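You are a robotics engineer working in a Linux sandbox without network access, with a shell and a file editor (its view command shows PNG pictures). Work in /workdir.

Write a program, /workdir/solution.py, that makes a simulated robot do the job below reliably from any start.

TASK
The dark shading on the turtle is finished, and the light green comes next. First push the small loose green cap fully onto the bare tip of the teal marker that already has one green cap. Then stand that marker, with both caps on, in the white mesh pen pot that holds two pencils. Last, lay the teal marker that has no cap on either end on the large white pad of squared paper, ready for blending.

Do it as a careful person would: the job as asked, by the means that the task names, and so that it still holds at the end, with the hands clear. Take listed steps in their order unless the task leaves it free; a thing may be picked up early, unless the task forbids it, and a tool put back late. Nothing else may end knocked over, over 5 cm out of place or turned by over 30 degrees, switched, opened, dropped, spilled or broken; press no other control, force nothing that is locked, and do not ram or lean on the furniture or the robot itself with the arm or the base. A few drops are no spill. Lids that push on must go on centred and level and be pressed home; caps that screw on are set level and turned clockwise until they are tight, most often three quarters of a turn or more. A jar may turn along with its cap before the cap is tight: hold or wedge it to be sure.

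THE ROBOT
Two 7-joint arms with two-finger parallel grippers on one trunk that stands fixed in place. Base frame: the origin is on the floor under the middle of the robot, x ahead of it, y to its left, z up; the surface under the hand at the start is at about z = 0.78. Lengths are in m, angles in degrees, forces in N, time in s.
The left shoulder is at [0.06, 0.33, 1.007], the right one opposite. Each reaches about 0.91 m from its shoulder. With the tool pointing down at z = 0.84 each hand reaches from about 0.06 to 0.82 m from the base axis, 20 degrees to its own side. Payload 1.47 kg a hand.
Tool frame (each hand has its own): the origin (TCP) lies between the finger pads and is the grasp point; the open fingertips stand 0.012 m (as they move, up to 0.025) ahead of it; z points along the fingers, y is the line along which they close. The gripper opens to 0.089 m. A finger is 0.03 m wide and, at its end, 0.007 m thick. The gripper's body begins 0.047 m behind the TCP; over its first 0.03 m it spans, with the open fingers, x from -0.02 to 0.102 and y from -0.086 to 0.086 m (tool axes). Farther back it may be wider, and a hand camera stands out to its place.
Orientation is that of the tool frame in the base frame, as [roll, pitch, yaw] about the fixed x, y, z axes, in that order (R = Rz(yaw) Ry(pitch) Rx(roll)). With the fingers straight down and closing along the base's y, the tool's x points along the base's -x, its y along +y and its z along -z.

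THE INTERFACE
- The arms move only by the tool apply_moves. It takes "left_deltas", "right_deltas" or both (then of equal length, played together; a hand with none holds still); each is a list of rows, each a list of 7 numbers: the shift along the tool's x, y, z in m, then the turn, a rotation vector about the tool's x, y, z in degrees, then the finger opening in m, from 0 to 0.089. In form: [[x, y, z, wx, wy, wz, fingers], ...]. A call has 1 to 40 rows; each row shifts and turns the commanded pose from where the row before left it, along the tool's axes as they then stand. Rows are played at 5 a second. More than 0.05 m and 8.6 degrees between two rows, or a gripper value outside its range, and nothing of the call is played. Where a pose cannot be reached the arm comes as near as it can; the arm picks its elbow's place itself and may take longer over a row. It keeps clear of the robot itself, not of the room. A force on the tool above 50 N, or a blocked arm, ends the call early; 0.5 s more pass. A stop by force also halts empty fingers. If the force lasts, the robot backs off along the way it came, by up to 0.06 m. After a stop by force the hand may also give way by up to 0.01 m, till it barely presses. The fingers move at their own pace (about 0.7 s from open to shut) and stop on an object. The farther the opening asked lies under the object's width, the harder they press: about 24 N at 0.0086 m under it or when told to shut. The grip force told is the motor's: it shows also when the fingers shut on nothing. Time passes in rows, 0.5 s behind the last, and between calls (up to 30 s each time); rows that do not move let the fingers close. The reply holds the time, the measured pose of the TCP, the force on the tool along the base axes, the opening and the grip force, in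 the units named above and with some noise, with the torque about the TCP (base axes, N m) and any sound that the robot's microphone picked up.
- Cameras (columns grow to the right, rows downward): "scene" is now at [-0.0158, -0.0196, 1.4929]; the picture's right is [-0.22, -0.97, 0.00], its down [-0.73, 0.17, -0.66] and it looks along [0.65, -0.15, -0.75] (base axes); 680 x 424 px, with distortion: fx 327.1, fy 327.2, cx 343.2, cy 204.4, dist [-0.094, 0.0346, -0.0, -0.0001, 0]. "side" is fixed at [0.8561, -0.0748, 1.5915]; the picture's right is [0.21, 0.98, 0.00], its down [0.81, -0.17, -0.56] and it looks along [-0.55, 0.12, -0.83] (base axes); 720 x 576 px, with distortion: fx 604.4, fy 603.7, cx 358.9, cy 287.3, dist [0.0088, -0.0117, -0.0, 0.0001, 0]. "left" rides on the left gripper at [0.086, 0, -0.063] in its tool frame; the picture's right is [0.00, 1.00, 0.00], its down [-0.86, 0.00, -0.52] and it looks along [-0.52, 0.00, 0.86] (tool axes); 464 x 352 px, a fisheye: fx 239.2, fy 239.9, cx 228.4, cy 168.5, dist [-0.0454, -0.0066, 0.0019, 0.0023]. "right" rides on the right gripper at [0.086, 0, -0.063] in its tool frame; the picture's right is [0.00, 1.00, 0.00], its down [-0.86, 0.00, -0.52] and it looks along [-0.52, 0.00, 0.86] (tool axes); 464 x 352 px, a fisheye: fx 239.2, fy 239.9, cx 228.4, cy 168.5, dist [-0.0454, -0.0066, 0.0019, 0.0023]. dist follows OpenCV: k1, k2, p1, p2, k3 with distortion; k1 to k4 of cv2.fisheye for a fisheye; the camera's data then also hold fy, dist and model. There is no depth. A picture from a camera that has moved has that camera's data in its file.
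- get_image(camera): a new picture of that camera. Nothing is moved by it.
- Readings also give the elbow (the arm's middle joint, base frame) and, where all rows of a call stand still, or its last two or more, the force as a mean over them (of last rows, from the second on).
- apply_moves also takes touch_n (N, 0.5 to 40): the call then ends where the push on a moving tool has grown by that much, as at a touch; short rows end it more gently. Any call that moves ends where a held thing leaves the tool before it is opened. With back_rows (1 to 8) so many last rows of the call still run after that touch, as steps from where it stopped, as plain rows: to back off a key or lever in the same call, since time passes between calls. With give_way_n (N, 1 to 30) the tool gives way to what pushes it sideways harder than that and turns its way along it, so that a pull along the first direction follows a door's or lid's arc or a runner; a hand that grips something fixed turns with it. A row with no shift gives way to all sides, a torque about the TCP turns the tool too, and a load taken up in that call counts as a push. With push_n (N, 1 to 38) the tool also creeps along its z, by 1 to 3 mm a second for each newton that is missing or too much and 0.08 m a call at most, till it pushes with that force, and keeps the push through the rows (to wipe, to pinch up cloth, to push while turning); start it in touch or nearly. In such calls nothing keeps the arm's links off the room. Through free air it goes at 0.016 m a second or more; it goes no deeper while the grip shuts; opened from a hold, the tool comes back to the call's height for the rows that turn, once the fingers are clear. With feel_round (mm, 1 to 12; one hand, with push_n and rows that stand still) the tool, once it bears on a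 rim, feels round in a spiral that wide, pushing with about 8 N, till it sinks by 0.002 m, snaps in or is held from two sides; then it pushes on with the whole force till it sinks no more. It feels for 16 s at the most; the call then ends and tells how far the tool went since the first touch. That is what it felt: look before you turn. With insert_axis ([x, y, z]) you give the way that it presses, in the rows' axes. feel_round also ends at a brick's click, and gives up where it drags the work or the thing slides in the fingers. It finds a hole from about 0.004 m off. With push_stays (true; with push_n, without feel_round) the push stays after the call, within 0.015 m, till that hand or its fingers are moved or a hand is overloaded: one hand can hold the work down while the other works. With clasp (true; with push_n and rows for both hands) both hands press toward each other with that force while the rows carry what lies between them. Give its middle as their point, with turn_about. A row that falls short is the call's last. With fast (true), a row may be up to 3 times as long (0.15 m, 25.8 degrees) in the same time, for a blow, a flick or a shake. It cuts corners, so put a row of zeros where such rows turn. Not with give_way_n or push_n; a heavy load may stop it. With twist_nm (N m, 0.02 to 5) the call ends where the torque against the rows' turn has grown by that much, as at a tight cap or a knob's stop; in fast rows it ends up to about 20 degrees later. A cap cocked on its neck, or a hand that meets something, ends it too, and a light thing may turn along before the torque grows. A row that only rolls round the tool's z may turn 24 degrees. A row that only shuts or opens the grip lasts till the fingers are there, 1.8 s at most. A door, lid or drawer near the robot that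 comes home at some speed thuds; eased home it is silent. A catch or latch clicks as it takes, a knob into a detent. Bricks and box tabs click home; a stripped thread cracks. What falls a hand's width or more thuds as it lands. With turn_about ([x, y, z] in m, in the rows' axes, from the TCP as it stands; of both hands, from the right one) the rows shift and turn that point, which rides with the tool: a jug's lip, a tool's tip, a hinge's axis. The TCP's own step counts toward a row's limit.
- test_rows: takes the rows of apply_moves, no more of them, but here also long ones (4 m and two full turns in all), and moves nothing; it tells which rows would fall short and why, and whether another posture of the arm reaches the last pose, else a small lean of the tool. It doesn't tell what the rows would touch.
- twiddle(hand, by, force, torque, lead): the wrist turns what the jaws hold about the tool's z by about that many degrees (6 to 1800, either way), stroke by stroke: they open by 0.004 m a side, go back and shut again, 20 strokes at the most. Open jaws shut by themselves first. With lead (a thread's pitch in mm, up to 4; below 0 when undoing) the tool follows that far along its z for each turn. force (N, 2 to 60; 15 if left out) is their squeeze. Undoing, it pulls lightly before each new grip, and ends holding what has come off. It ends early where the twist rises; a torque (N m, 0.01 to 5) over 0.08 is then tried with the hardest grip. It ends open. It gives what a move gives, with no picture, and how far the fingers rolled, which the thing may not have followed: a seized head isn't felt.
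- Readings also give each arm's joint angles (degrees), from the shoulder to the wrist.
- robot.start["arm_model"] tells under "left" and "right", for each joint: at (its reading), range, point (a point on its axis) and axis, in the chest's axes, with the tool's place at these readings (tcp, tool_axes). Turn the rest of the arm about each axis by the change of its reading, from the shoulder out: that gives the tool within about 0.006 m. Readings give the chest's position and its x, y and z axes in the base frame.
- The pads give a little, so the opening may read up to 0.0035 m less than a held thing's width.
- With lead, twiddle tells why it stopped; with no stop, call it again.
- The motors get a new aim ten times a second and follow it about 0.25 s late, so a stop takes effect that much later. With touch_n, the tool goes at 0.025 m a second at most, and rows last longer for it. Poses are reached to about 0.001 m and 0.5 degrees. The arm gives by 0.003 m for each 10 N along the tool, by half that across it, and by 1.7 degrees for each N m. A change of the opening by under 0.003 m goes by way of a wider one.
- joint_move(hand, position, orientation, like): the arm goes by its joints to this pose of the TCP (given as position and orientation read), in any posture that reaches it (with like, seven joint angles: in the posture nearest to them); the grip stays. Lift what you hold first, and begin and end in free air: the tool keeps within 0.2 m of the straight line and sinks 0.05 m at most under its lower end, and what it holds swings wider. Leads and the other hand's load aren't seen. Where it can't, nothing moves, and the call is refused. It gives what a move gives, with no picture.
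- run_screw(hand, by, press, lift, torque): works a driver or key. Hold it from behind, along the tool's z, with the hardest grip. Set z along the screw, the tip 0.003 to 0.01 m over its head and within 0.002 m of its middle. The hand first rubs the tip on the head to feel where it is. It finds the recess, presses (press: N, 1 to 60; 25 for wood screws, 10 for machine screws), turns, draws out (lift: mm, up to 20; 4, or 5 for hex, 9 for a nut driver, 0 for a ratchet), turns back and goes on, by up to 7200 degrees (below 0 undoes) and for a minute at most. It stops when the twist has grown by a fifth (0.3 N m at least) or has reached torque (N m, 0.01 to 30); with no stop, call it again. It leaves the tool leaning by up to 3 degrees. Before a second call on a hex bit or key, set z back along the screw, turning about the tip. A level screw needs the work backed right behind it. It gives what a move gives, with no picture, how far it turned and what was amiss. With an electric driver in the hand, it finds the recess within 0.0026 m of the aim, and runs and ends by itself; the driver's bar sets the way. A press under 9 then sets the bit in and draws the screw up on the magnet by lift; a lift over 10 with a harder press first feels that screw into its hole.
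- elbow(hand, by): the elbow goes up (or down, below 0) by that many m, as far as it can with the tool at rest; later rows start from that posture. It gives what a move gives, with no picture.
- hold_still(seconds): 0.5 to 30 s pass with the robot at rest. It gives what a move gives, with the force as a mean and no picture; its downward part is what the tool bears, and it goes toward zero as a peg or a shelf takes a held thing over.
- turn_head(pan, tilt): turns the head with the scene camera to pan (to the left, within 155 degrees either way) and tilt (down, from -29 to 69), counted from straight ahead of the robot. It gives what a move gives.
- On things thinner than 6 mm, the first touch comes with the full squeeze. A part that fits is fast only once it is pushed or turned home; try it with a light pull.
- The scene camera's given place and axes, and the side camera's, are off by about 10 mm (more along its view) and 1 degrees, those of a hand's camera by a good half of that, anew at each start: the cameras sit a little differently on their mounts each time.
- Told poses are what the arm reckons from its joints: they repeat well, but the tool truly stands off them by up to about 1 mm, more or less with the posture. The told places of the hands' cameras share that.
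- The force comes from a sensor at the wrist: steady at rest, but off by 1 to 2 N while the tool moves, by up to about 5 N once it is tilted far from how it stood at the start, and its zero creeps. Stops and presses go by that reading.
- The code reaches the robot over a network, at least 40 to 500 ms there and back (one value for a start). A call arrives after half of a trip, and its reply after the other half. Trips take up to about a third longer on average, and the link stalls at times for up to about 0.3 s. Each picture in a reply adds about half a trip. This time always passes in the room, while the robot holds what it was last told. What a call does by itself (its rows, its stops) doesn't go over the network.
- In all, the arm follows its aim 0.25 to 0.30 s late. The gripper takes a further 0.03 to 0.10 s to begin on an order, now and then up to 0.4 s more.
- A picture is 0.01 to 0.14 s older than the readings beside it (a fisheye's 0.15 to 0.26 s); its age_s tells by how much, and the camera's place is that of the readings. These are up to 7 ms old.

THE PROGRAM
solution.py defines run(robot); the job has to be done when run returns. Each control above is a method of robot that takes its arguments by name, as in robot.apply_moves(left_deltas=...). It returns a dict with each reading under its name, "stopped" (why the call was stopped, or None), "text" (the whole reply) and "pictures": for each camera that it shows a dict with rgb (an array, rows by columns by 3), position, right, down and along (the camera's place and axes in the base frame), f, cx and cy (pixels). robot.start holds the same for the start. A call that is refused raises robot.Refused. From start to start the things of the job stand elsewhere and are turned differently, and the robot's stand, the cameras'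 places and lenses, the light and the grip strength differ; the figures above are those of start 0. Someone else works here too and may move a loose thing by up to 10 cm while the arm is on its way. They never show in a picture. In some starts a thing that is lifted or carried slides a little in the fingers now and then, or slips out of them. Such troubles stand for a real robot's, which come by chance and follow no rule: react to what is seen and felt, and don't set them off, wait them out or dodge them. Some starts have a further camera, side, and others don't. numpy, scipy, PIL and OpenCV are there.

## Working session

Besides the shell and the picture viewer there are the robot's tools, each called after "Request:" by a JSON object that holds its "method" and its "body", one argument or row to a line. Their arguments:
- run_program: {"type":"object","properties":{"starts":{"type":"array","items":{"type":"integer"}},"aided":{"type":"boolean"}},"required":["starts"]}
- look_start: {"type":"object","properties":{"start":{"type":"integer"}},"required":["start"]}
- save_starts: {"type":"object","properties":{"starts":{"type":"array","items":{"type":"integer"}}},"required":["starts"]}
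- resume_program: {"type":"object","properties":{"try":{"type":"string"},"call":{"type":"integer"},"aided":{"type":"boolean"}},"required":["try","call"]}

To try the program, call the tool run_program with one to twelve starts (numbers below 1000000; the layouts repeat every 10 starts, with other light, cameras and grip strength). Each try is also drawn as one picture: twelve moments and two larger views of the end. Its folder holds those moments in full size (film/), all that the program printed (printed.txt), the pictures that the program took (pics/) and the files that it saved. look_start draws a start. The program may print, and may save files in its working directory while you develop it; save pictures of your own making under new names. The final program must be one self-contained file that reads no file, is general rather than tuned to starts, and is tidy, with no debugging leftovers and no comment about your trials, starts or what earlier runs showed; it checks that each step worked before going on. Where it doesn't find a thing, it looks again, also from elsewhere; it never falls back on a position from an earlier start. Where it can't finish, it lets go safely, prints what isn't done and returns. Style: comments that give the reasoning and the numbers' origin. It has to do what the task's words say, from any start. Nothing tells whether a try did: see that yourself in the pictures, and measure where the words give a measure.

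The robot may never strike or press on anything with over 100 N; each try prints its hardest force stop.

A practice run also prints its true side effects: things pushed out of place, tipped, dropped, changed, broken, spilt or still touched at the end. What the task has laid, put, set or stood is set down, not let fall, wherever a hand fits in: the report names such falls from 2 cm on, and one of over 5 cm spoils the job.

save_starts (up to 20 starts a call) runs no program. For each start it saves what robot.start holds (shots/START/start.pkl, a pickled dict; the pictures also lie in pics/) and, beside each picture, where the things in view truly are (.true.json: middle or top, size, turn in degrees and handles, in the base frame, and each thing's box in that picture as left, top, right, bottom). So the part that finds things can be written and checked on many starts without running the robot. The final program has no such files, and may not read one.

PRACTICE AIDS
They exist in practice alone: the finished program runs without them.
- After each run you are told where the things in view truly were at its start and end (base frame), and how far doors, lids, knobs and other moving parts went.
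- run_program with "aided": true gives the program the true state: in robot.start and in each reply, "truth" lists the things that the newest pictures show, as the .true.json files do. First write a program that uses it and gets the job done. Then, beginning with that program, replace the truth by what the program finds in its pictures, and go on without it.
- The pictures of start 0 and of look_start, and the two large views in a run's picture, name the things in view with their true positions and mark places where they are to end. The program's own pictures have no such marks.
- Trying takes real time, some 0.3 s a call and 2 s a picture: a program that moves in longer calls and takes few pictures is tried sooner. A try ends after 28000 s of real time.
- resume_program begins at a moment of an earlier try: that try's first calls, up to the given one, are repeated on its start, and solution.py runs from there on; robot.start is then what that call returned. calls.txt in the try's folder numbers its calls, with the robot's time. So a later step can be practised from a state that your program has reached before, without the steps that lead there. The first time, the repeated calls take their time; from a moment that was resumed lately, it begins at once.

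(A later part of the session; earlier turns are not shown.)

Request:
{"method": "run_program", "body": {
  "starts": [70,71,74,76,77,79],
  "aided": true
}}

```text
start 70: the program ran to its end; ended at 396 s after 146 calls; force stops 0; side effects: none; picture: runs/027_start70/film.png
truly, at the start (base frame, m): dark green marker middle [0.622, 0.178, 0.786], turned -126.0 degrees; pen pot top [0.315, -0.197, 0.784], turned -129.0 degrees; light green marker middle [0.36, 0.115, 0.786], turned 0.0 degrees; grid paper pad middle [0.543, -0.082, 0.782], turned 90.0 degrees; pencil middle [0.308, -0.213, 0.857], turned -129.0 degrees; pencil middle [0.3, -0.207, 0.857], turned -129.0 degrees; pen pot middle [0.315, -0.197, 0.829], turned -129.0 degrees; dark green brush tip cap middle [0.42, -0.08, 0.797], turned -90.0 degrees; dark green fine tip cap middle [0.559, 0.222, 0.787], turned 54.0 degrees; white card panel middle [0.548, -0.295, 0.78], its own corners [[0.48, -0.25, 0.78], [0.483, -0.345, 0.78], [0.616, -0.34, 0.78], [0.613, -0.245, 0.78]], 100% lying open; turtle card strip middle [0.549, -0.115, 0.784], its own corners [[0.638, -0.178, 0.784], [0.512, -0.012, 0.784], [0.459, -0.051, 0.784], [0.585, -0.218, 0.784]], 100% lying open; green card strip middle [0.54, -0.41, 0.78], its own corners [[0.488, -0.375, 0.78], [0.483, -0.435, 0.78], [0.592, -0.445, 0.78], [0.597, -0.385, 0.78]], 100% lying open; thanks stamp middle [0.645, 0.335, 0.789], turned -82.0 degrees; stamp scrubber middle [0.525, 0.44, 0.786], turned -88.0 degrees; square punch lever middle [0.754, -0.3, 0.833], turned to -0.0 degrees (shut 0.0, open 20.0); turtle stamp middle [0.744, 0.071, 0.789], turned -40.0 degrees
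truly, at the end (base frame, m): dark green marker middle [0.297, -0.182, 0.848], turned 48.0 degrees; pen pot top [0.315, -0.197, 0.784], turned -129.0 degrees; light green marker middle [0.571, -0.051, 0.79], turned 35.0 degrees; grid paper pad middle [0.543, -0.082, 0.782], turned 90.0 degrees; spray button middle [0.53, 0.575, 0.892], slid to -0.0 (shut 0.0, open 0.006); stamp cleaner spray middle [0.53, 0.575, 0.83], turned -90.0 degrees; dotted embossing plate middle [0.525, -0.575, 0.783], turned -88.0 degrees; gift box lid middle [0.525, 0.74, 0.816], turned -84.0 degrees; stamp scrubber middle [0.525, 0.44, 0.786], turned -88.0 degrees; gift box middle [0.525, 0.74, 0.8], turned -84.0 degrees; green card strip middle [0.54, -0.41, 0.78], its own corners [[0.488, -0.375, 0.78], [0.483, -0.435, 0.78], [0.592, -0.445, 0.78], [0.597, -0.385, 0.78]], 100% lying open; dark green fine tip cap middle [0.297, -0.182, 0.925], turned -132.0 degrees; pencil middle [0.308, -0.213, 0.857], turned -129.0 degrees; pencil middle [0.3, -0.207, 0.857], turned -129.0 degrees; star stamp middle [0.645, 0.505, 0.789], turned -70.0 degrees; pen pot middle [0.315, -0.197, 0.829], turned -129.0 degrees
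truly, parts that move: square punch lever turns from 0 (shut) to 20 (open) degrees: -0 at the start, -0 to -0 on the way, -0 at the end; spray button slides from 0 (shut) to 6 (open) mm: -0 at the start, -0 to -0 on the way, -0 at the end; square punch ram slides from 0 (shut) to 8 (open) mm: -0 at the start, -0 to -0 on the way, -0 at the end; turtle stamp case lid turns from 0 (shut) to 178 (open) degrees: -0 at the start, -0 to -0 on the way, -0 at the end
While capping the marker: the loose cap slipped out of the fingers.
While standing it in the pot: the marker with the green cap slipped out of the fingers.
The job is done.

start 71: the program ran to its end; ended at 334 s after 125 calls; force stops 0; side effects: none; picture: runs/027_start71/film.png
truly, at the start (base frame, m): dark green marker middle [0.672, 0.228, 0.786], turned -126.0 degrees; pen pot top [0.402, -0.113, 0.784], turned -4.0 degrees; light green marker middle [0.41, 0.165, 0.786], turned 0.0 degrees; grid paper pad middle [0.612, -0.093, 0.782], turned -88.0 degrees; pencil middle [0.418, -0.119, 0.857], turned -3.0 degrees; pencil middle [0.419, -0.109, 0.857], turned -4.0 degrees; pen pot middle [0.402, -0.113, 0.829], turned -4.0 degrees; dark green brush tip cap middle [0.47, -0.03, 0.797], turned -90.0 degrees; white card panel middle [0.598, -0.245, 0.78], its own corners [[0.53, -0.2, 0.78], [0.533, -0.295, 0.78], [0.666, -0.29, 0.78], [0.663, -0.195, 0.78]], 100% lying open; dark green fine tip cap middle [0.609, 0.272, 0.787], turned 54.0 degrees; turtle card strip middle [0.605, -0.061, 0.784], its own corners [[0.513, -0.001, 0.784], [0.646, -0.162, 0.784], [0.697, -0.12, 0.784], [0.564, 0.041, 0.784]], 100% lying open; green card strip middle [0.59, -0.36, 0.78],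 its own corners [[0.538, -0.325, 0.78], [0.533, -0.385, 0.78], [0.642, -0.395, 0.78], [0.647, -0.335, 0.78]], 100% lying open; stamp scrubber middle [0.575, 0.49, 0.786], turned -88.0 degrees; thanks stamp middle [0.695, 0.385, 0.789], turned -82.0 degrees
truly, at the end (base frame, m): dark green marker middle [0.402, -0.089, 0.848], turned 87.0 degrees; pen pot top [0.402, -0.113, 0.784], turned -4.0 degrees; light green marker middle [0.572, -0.103, 0.79], turned 43.0 degrees; grid paper pad middle [0.612, -0.093, 0.782], turned -88.0 degrees; spray button middle [0.58, 0.625, 0.892], slid to -0.0 (shut 0.0, open 0.006); stamp cleaner spray middle [0.58, 0.625, 0.83], turned -90.0 degrees; dotted embossing plate middle [0.575, -0.525, 0.783], turned -88.0 degrees; stamp scrubber middle [0.575, 0.49, 0.786], turned -88.0 degrees; gift box lid middle [0.575, 0.79, 0.816], turned -84.0 degrees; gift box middle [0.575, 0.79, 0.8], turned -84.0 degrees
truly, parts that move: spray button slides from 0 (shut) to 6 (open) mm: -0 at the start, -0 to -0 on the way, -0 at the end; square punch ram slides from 0 (shut) to 8 (open) mm: -0 at the start, -0 to -0 on the way, -0 at the end; square punch lever turns from 0 (shut) to 20 (open) degrees: -0 at the start, -0 to -0 on the way, -0 at the end; turtle stamp case lid turns from 0 (shut) to 178 (open) degrees: -0 at the start, -0 to -0 on the way, -0 at the end
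While capping the marker: the loose cap slipped out of the fingers.
The job is done.

start 74: the program ran to its end; ended at 331 s after 138 calls; force stops 0; side effects: none; picture: runs/027_start74/film.png
truly, at the start (base frame, m): dark green marker middle [0.722, 0.228, 0.786], turned -126.0 degrees; pen pot top [0.378, -0.079, 0.784], turned -62.0 degrees; light green marker middle [0.46, 0.165, 0.786], turned 0.0 degrees; grid paper pad middle [0.65, -0.008, 0.782], turned -92.0 degrees; pencil middle [0.391, -0.091, 0.857], turned -62.0 degrees; pencil middle [0.381, -0.096, 0.857], turned -61.0 degrees; pen pot middle [0.378, -0.079, 0.829], turned -62.0 degrees; dark green brush tip cap middle [0.52, -0.03, 0.797], turned -90.0 degrees; turtle card strip middle [0.645, 0.025, 0.784], its own corners [[0.558, 0.091, 0.784], [0.678, -0.08, 0.784], [0.732, -0.042, 0.784], [0.612, 0.129, 0.784]], 100% lying open; white card panel middle [0.648, -0.245, 0.78], its own corners [[0.58, -0.2, 0.78], [0.583, -0.295, 0.78], [0.716, -0.29, 0.78], [0.713, -0.195, 0.78]], 100% lying open; dark green fine tip cap middle [0.659, 0.272, 0.787], turned 54.0 degrees; green card strip middle [0.64, -0.36, 0.78], its own corners [[0.588, -0.325, 0.78], [0.583, -0.385, 0.78], [0.692, -0.395, 0.78], [0.697, -0.335, 0.78]], 100% lying open; stamp scrubber middle [0.625, 0.49, 0.786], turned -88.0 degrees; thanks stamp middle [0.745, 0.385, 0.789], turned -82.0 degrees
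truly, at the end (base frame, m): dark green marker middle [0.4, -0.065, 0.848], turned 120.0 degrees; pen pot top [0.378, -0.079, 0.784], turned -62.0 degrees; light green marker middle [0.608, -0.015, 0.79], turned 33.0 degrees; grid paper pad middle [0.65, -0.008, 0.782], turned -92.0 degrees; spray button middle [0.63, 0.625, 0.892], slid to -0.0 (shut 0.0, open 0.006); stamp cleaner spray middle [0.63, 0.625, 0.83], turned -90.0 degrees; dotted embossing plate middle [0.625, -0.525, 0.783], turned -88.0 degrees; stamp scrubber middle [0.625, 0.49, 0.786], turned -88.0 degrees; gift box lid middle [0.625, 0.79, 0.816], turned -84.0 degrees
truly, parts that move: spray button slides from 0 (shut) to 6 (open) mm: -0 at the start, -0 to -0 on the way, -0 at the end; square punch ram slides from 0 (shut) to 8 (open) mm: -0 at the start, -0 to -0 on the way, -0 at the end; square punch lever turns from 0 (shut) to 20 (open) degrees: -0 at the start, -0 to -0 on the way, -0 at the end; turtle stamp case lid turns from 0 (shut) to 178 (open) degrees: -0 at the start, -0 to -0 on the way, -0 at the end
While capping the marker: the loose cap slipped out of the fingers.
The job is done.

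start 76: the program ran to its end; ended at 364 s after 138 calls; force stops 0; side effects: none; picture: runs/027_start76/film.png
truly, at the start (base frame, m): dark green marker middle [0.672, 0.228, 0.786], turned -126.0 degrees; pen pot top [0.438, -0.35, 0.784], turned 109.0 degrees; light green marker middle [0.41, 0.165, 0.786], turned 0.0 degrees; grid paper pad middle [0.647, -0.05, 0.782], turned -2.0 degrees; pencil middle [0.437, -0.333, 0.857], turned 110.0 degrees; pencil middle [0.427, -0.336, 0.857], turned 109.0 degrees; pen pot middle [0.438, -0.35, 0.829], turned 109.0 degrees; dark green brush tip cap middle [0.47, -0.03, 0.797], turned -90.0 degrees; white card panel middle [0.598, -0.245, 0.78], its own corners [[0.53, -0.2, 0.78], [0.533, -0.295, 0.78], [0.666, -0.29, 0.78], [0.663, -0.195, 0.78]], 100% lying open; dark green fine tip cap middle [0.609, 0.272, 0.787], turned 54.0 degrees; green card strip middle [0.59, -0.36, 0.78], its own corners [[0.538, -0.325, 0.78], [0.533, -0.385, 0.78], [0.642, -0.395, 0.78], [0.647, -0.335, 0.78]], 100% lying open; turtle card strip middle [0.614, -0.055, 0.784], its own corners [[0.547, -0.142, 0.784], [0.719, -0.022, 0.784], [0.681, 0.032, 0.784], [0.509, -0.087, 0.784]], 100% lying open; stamp scrubber middle [0.575, 0.49, 0.786], turned -88.0 degrees; thanks stamp middle [0.695, 0.385, 0.789], turned -82.0 degrees
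truly, at the end (base frame, m): dark green marker middle [0.42, -0.358, 0.848], turned 153.0 degrees; pen pot top [0.438, -0.352, 0.784], turned 108.0 degrees; light green marker middle [0.675, -0.072, 0.79], turned -52.0 degrees; grid paper pad middle [0.647, -0.05, 0.782], turned -2.0 degrees; dark green fine tip cap middle [0.42, -0.358, 0.925], turned -27.0 degrees; spray button middle [0.58, 0.625, 0.892], slid to -0.0 (shut 0.0, open 0.006); pencil middle [0.455, -0.347, 0.857], turned 44.0 degrees; pencil middle [0.439, -0.334, 0.857], turned 108.0 degrees; pen pot middle [0.438, -0.352, 0.829], turned 108.0 degrees; dark green brush tip cap middle [0.42, -0.358, 0.801], turned -115.0 degrees; stamp cleaner spray middle [0.58, 0.625, 0.83], turned -90.0 degrees; dotted embossing plate middle [0.575, -0.525, 0.783], turned -88.0 degrees; stamp scrubber middle [0.575, 0.49, 0.786], turned -88.0 degrees; gift box lid middle [0.575, 0.79, 0.816], turned -84.0 degrees; gift box middle [0.575, 0.79, 0.8], turned -84.0 degrees
truly, parts that move: spray button slides from 0 (shut) to 6 (open) mm: -0 at the start, -0 to -0 on the way, -0 at the end; square punch ram slides from 0 (shut) to 8 (open) mm: -0 at the start, -0 to -0 on the way, -0 at the end; square punch lever turns from 0 (shut) to 20 (open) degrees: -0 at the start, -0 to -0 on the way, -0 at the end; turtle stamp case lid turns from 0 (shut) to 178 (open) degrees: -0 at the start, -0 to -0 on the way, -0 at the end
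While capping the marker: the loose cap slipped out of the fingers.
The job is done.

start 77: the program ran to its end; ended at 355 s after 140 calls; force stops 0; side effects: none; picture: runs/027_start77/film.png
truly, at the start (base frame, m): dark green marker middle [0.622, 0.178, 0.786], turned -126.0 degrees; pen pot top [0.367, -0.356, 0.784], turned -31.0 degrees; light green marker middle [0.36, 0.115, 0.786], turned 0.0 degrees; grid paper pad middle [0.553, -0.065, 0.782], turned 76.0 degrees; pencil middle [0.384, -0.36, 0.857], turned -31.0 degrees; pencil middle [0.378, -0.369, 0.857], turned -31.0 degrees; pen pot middle [0.367, -0.356, 0.829], turned -31.0 degrees; dark green brush tip cap middle [0.42, -0.08, 0.797], turned -90.0 degrees; white card panel middle [0.548, -0.295, 0.78], its own corners [[0.48, -0.25, 0.78], [0.483, -0.345, 0.78], [0.616, -0.34, 0.78], [0.613, -0.245, 0.78]], 100% lying open; turtle card strip middle [0.551, -0.098, 0.784], its own corners [[0.622, -0.181, 0.784], [0.54, 0.011, 0.784], [0.479, -0.015, 0.784], [0.562, -0.207, 0.784]], 100% lying open; green card strip middle [0.54, -0.41, 0.78], its own corners [[0.488, -0.375, 0.78], [0.483, -0.435, 0.78], [0.592, -0.445, 0.78], [0.597, -0.385, 0.78]], 100% lying open; dark green fine tip cap middle [0.559, 0.222, 0.787], turned 54.0 degrees; square punch ram middle [0.728, -0.3, 0.814], slid to -0.0 (shut 0.0, open 0.008); square punch lever middle [0.754, -0.3, 0.833], turned to -0.0 degrees (shut 0.0, open 20.0); square punch middle [0.755, -0.3, 0.803], turned -90.0 degrees; dotted embossing plate middle [0.525, -0.575, 0.783], turned -88.0 degrees
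truly, at the end (base frame, m): dark green marker middle [0.379, -0.338, 0.848], turned -27.0 degrees; pen pot top [0.367, -0.356, 0.784], turned -31.0 degrees; light green marker middle [0.589, -0.042, 0.79], turned 19.0 degrees; grid paper pad middle [0.555, -0.062, 0.782], turned 75.0 degrees; spray button middle [0.53, 0.575, 0.892], slid to -0.0 (shut 0.0, open 0.006); dark green fine tip cap middle [0.379, -0.338, 0.925], turned 153.0 degrees; pencil middle [0.378, -0.369, 0.857], turned -31.0 degrees; pencil middle [0.384, -0.36, 0.857], turned -31.0 degrees; stamp cleaner spray middle [0.53, 0.575, 0.83], turned -90.0 degrees; pen pot middle [0.367, -0.356, 0.829], turned -31.0 degrees; dotted embossing plate middle [0.525, -0.575, 0.783], turned -88.0 degrees; gift box lid middle [0.525, 0.74, 0.816], turned -84.0 degrees; dark green brush tip cap middle [0.379, -0.338, 0.801], turned 154.0 degrees; stamp scrubber middle [0.525, 0.44, 0.786], turned -88.0 degrees; gift box middle [0.525, 0.74, 0.8], turned -84.0 degrees; green card strip middle [0.54, -0.41, 0.78], its own corners [[0.488, -0.375, 0.78], [0.483, -0.435, 0.78], [0.592, -0.445, 0.78], [0.597, -0.385, 0.78]], 100% lying open
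truly, parts that move: square punch ram slides from 0 (shut) to 8 (open) mm: -0 at the start, -0 to -0 on the way, -0 at the end; square punch lever turns from 0 (shut) to 20 (open) degrees: -0 at the start, -0 to -0 on the way, -0 at the end; spray button slides from 0 (shut) to 6 (open) mm: -0 at the start, -0 to -0 on the way, -0 at the end; turtle stamp case lid turns from 0 (shut) to 178 (open) degrees: -0 at the start, -0 to -0 on the way, -0 at the end
While capping the marker: the loose cap slipped out of the fingers.
While standing it in the pot: the marker with the green cap slipped out of the fingers.
The job is done.

start 79: the program ran to its end; ended at 387 s after 157 calls; force stops 0; side effects: none; picture: runs/027_start79/film.png
truly, at the start (base frame, m): dark green marker middle [0.621, 0.178, 0.786], turned -126.0 degrees; pen pot top [0.291, -0.125, 0.784], turned -154.0 degrees; light green marker middle [0.36, 0.115, 0.786], turned 0.0 degrees; grid paper pad middle [0.546, -0.04, 0.782], turned 6.0 degrees; pencil middle [0.278, -0.137, 0.857], turned -155.0 degrees; pencil middle [0.274, -0.127, 0.857], turned -154.0 degrees; dark green fine tip cap middle [0.559, 0.222, 0.787], turned 54.0 degrees; pen pot middle [0.291, -0.125, 0.829], turned -154.0 degrees; dark green brush tip cap middle [0.42, -0.08, 0.797], turned -90.0 degrees; turtle card strip middle [0.514, -0.049, 0.784], its own corners [[0.461, -0.145, 0.784], [0.613, -0.002, 0.784], [0.568, 0.046, 0.784], [0.415, -0.097, 0.784]], 100% lying open; thanks stamp middle [0.645, 0.335, 0.789], turned -82.0 degrees; stamp scrubber middle [0.525, 0.44, 0.786], turned -88.0 degrees; white card panel middle [0.548, -0.295, 0.78], its own corners [[0.48, -0.25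, 0.78], [0.483, -0.345, 0.78], [0.616, -0.34, 0.78], [0.613, -0.245, 0.78]], 100% lying open; flower stamp middle [0.65, 0.425, 0.789], turned -100.0 degrees; turtle stamp middle [0.744, 0.071, 0.789], turned -40.0 degrees; black ink pad lid middle [0.765, 0.305, 0.794], turned -86.0 degrees
truly, at the end (base frame, m): dark green marker middle [0.285, -0.103, 0.878], turned -155.0 degrees; pen pot top [0.291, -0.125, 0.784], turned -154.0 degrees; light green marker middle [0.585, -0.056, 0.79], turned -45.0 degrees; grid paper pad middle [0.546, -0.04, 0.782], turned 6.0 degrees; spray button middle [0.53, 0.575, 0.892], slid to -0.0 (shut 0.0, open 0.006); stamp cleaner spray middle [0.53, 0.575, 0.83], turned -90.0 degrees; dotted embossing plate middle [0.525, -0.575, 0.783], turned -88.0 degrees; gift box lid middle [0.525, 0.74, 0.816], turned -84.0 degrees; stamp scrubber middle [0.525, 0.44, 0.786], turned -88.0 degrees; gift box middle [0.525, 0.74, 0.8], turned -84.0 degrees; green card strip middle [0.54, -0.41, 0.78], its own corners [[0.488, -0.375, 0.78], [0.483, -0.435, 0.78], [0.592, -0.445, 0.78], [0.597, -0.385, 0.78]], 100% lying open; star stamp middle [0.645, 0.505, 0.789], turned -70.0 degrees; small white card middle [0.66, -0.565, 0.78], its own corners [[0.625, -0.503, 0.78], [0.619, -0.623, 0.78], [0.695, -0.627, 0.78], [0.701, -0.507, 0.78]], 100% lying open
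truly, parts that move: spray button slides from 0 (shut) to 6 (open) mm: -0 at the start, -0 to -0 on the way, -0 at the end; square punch ram slides from 0 (shut) to 8 (open) mm: -0 at the start, -0 to -0 on the way, -0 at the end; square punch lever turns from 0 (shut) to 20 (open) degrees: -0 at the start, -0 to -0 on the way, -0 at the end; embossing machine crank turns from 0 (shut) to 360 (open) degrees: -0 at the start, -0 to -0 on the way, -0 at the end; turtle stamp case lid turns from 0 (shut) to 178 (open) degrees: -0 at the start, -0 to -0 on the way, -0 at the end
While capping the marker: the loose cap slipped out of the fingers.
While standing it in the pot: the marker with the green cap slipped out of the fingers.
The job is done.
```

```bash
cd /workdir; ls; ls dev runs | head -120; cat dev/build.sh; cat dev/brief.sh; dev/brief.sh 027 | head -150
```

```text
dev
pics
runs
shots
solution.py
src
start0
v
dev:
base.py
brief.sh
build.sh
caps.pkl
caps0.pkl
caps1.pkl
crop.py
data.py
e1.py
e2.py
e3.py
e4.py
e5.py
ed.py
exp1.py
f1.py
f2.py
f3.py
f_job_old.py
faults.py
inhand.py
log.pkl
log.py
mont.py
mounts0.pkl
pics.py
rec
recs.py
replay.py
show.py
sol_014.py
sol_015.py
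sol_016.py
sol_017.py
sol_018.py
sol_019.py
sol_020.py
sol_021.py
sol_022.py
sol_023.py
sol_024.py
src_024
src_old
t1.py
t10.py
t11.py
t12.py
t13.py
t14.py
t15.py
t16.py
t17.py
t18.py
t19.py
t2.py
t20.py
t21.py
t3.py
t30.py
t31.py
t32.py
t33.py
t34.py
t35.py
t36.py
t4.py
t40.py
t41.py
t42.py
t43.py
t44.py
t45.py
t5.py
t50.py
t51.py
t52.py
t53.py
t54.py
t55.py
t6.py
t7.py
t8.py
t9.py
trace.py
trace.txt
truth.py

runs:
002_start0
003_start0
004_start0
005_start0
006_start0
007_start0
007_start2
007_start8
008_start0
009_start0
010_start0
011_start1
011_start2
011_start3
011_start4
011_start5
011_start6
011_start7
011_start8
011_start9
012_start10
013_start3
014_start3
015_start10
015_start11
015_start12
015_start14
015_start15
015_start16
015_start17
015_start18
#!/bin/bash
# usage: build.sh [extra dev files]
cd /workdir; cat src/*.py "$@" > solution.py; python -c "import solution" && wc -l solution.py
#!/bin/bash
# usage: brief.sh RUN  -> only the notable lines of each start
cd /workdir
for d in $(ls -d runs/$1_start* | sort -V); do echo "== $d"; grep -E "PRINT|!!|^[0-9]+ t[0-9]+ x |False \[|untangle|still_there|meeting|Error|Traceback|stands_in|cpu[0-9][0-9]" $d/trace.txt | grep -v "snap stopped in row 2" | grep -v "job is done" | cut -c1-${2:-150}; done
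== runs/027_start70
33 t79 PRINT left holds M at 0
35 t81 sight pot False [(0.27,0.26)] TRUE [315.0,-197.0,780.0]   
40 t93 PRINT right holds C at 90
40 t93 meeting left ('[476.0,-80.0,890.0]', [0.48, -0.84, 0.26]) cpu0.8
41 t97 PRINT FAULT drop C [439.0,-98.0,841.0]
43 t104 PRINT While capping the marker: the loose cap slipped out of the fingers.
55 t136 PRINT right holds C at 20
55 t136 meeting left ('[416.0,100.0,890.0]', [-0.48, -0.84, 0.26]) cpu1.0
95 t233 !!  stopped in row 6 (left hand): the held thing left the tool; the commanded pose is now the  
95 t233 PRINT While standing it in the pot: the marker with the green cap slipped out of the fingers.
109 t284 PRINT left holds M at 45
113 t292 sight pot False [] TRUE [315.0,-197.0,780.0]   
126 t337 stands_in True err[0.3,4.4,1.2] 175deg
135 t364 PRINT left holds B at 0
== runs/027_start71
34 t78 PRINT left holds M at 0
41 t94 PRINT right holds C at 90
41 t94 meeting left ('[535.0,20.0,890.0]', [0.48, -0.84, 0.26]) cpu0.8
42 t98 PRINT FAULT drop C [520.0,-32.0,868.0]
44 t102 PRINT While capping the marker: the loose cap slipped out of the fingers.
59 t142 PRINT right holds C at 20
59 t142 meeting left ('[475.0,180.0,890.0]', [-0.5, -0.87, 0.0]) cpu0.9
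93 t228 PRINT left holds M at 45
105 t276 stands_in True err[-1.8,-2.1,1.5] 179deg
114 t302 PRINT right holds B at 0
== runs/027_start74
22 t42 sight C False [(0.69,0.0),(0.69,0.0)] TRUE [520.0,-30.0,780.0]   
29 t61 sight C False [(0.62,0.0),(0.61,0.0)]    
32 t68 sight C False [(0.7,0.0),(0.7,0.0)]    
43 t93 PRINT left holds M at 0
45 t99 sight pot False [(0.15,0.34)] TRUE [378.0,-79.0,780.0]   
50 t109 PRINT right holds C at 70
50 t109 meeting left ('[567.0,-80.0,890.0]', [0.0, -0.97, 0.26]) cpu0.8
51 t112 PRINT FAULT drop C [520.0,-42.0,831.0]
53 t118 PRINT While capping the marker: the loose cap slipped out of the fingers.
66 t150 PRINT right holds C at 5
66 t150 meeting left ('[507.0,180.0,890.0]', [0.0, -1.0, 0.0]) cpu1.0
102 t231 PRINT right holds M at 45
105 t237 sight pot False [] TRUE [378.0,-79.0,780.0]  unclear 
118 t279 stands_in True err[-1.5,0.9,-0.1] 177deg
127 t302 PRINT right holds B at 0
== runs/027_start76
36 t81 PRINT left holds M at 0
43 t95 PRINT right holds C at 90
43 t95 meeting left ('[543.0,-80.0,890.0]', [0.48, -0.84, 0.26]) cpu0.8
44 t100 PRINT FAULT drop C [552.0,-116.0,891.0]
46 t103 PRINT While capping the marker: the loose cap slipped out of the fingers.
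57 t131 PRINT right holds C at 20
57 t131 meeting left ('[483.0,180.0,890.0]', [0.0, -0.97, 0.26]) cpu1.0
95 t224 PRINT left holds M at 45
99 t233 sight pot False [] TRUE [438.0,-350.0,780.0]   
118 t307 stands_in True err[3.1,2.4,1.0] 177deg
127 t333 PRINT right holds B at 0
== runs/027_start77
33 t79 PRINT left holds M at 0
40 t93 PRINT right holds C at 90
40 t93 meeting left ('[489.0,-80.0,890.0]', [0.48, -0.84, 0.26]) cpu0.8
41 t98 PRINT FAULT drop C [475.0,-113.0,870.0]
43 t103 PRINT While capping the marker: the loose cap slipped out of the fingers.
49 t119 sight pot False [] TRUE [367.0,-356.0,780.0]   
55 t133 PRINT right holds C at 5
55 t133 meeting left ('[429.0,100.0,890.0]', [-0.5, -0.87, 0.0]) cpu1.0
84 t197 sight pot False [] TRUE [367.0,-356.0,780.0]   
89 t209 PRINT right holds M at 45
90 t211 !! thud stopped in row 9 (right hand): the held thing left the tool; the commanded pose is now the 
90 t211 PRINT While standing it in the pot: the marker with the green cap slipped out of the fingers.
94 t227 sight M False [] TRUE [213.0,38.0,787.0]   
105 t256 PRINT right holds M at 45
108 t263 sight pot False [] TRUE [367.0,-356.0,780.0]   
120 t297 stands_in True err[0.8,1.5,0.2] 178deg
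129 t324 PRINT right holds B at 0
132 t327 sight pot False []    
== runs/027_start79
36 t85 PRINT left holds M at 0
43 t98 PRINT right holds C at 90
43 t98 meeting left ('[471.0,-80.0,890.0]', [0.48, -0.84, 0.26]) cpu0.8
44 t100 PRINT FAULT drop C [427.0,-89.0,830.0]
46 t106 PRINT While capping the marker: the loose cap slipped out of the fingers.
51 t116 sight C False [(0.45,0.21),(0.57,0.0)] TRUE [382.0,-90.0,790.0]   
53 t120 sight C False [(0.38,0.3),(0.43,0.2)] TRUE [382.0,-90.0,790.0]   
62 t147 sight pot False [] TRUE [291.0,-125.0,780.0]   
67 t158 PRINT right holds C at 5
67 t158 meeting left ('[411.0,20.0,890.0]', [0.0, -1.0, 0.0]) cpu0.8
102 t232 PRINT right holds M at 45
103 t234 !!  stopped in row 7 (right hand): the held thing left the tool; the commanded pose is now the 
103 t234 PRINT While standing it in the pot: the marker with the green cap slipped out of the fingers.
112 t264 stands_in False 
121 t284 PRINT right holds M at 45
124 t290 sight pot False [] TRUE [291.0,-125.0,780.0]  unclear 
137 t334 stands_in True err[9.3,-0.4,-0.4] 10deg
146 t357 PRINT right holds B at 0
```

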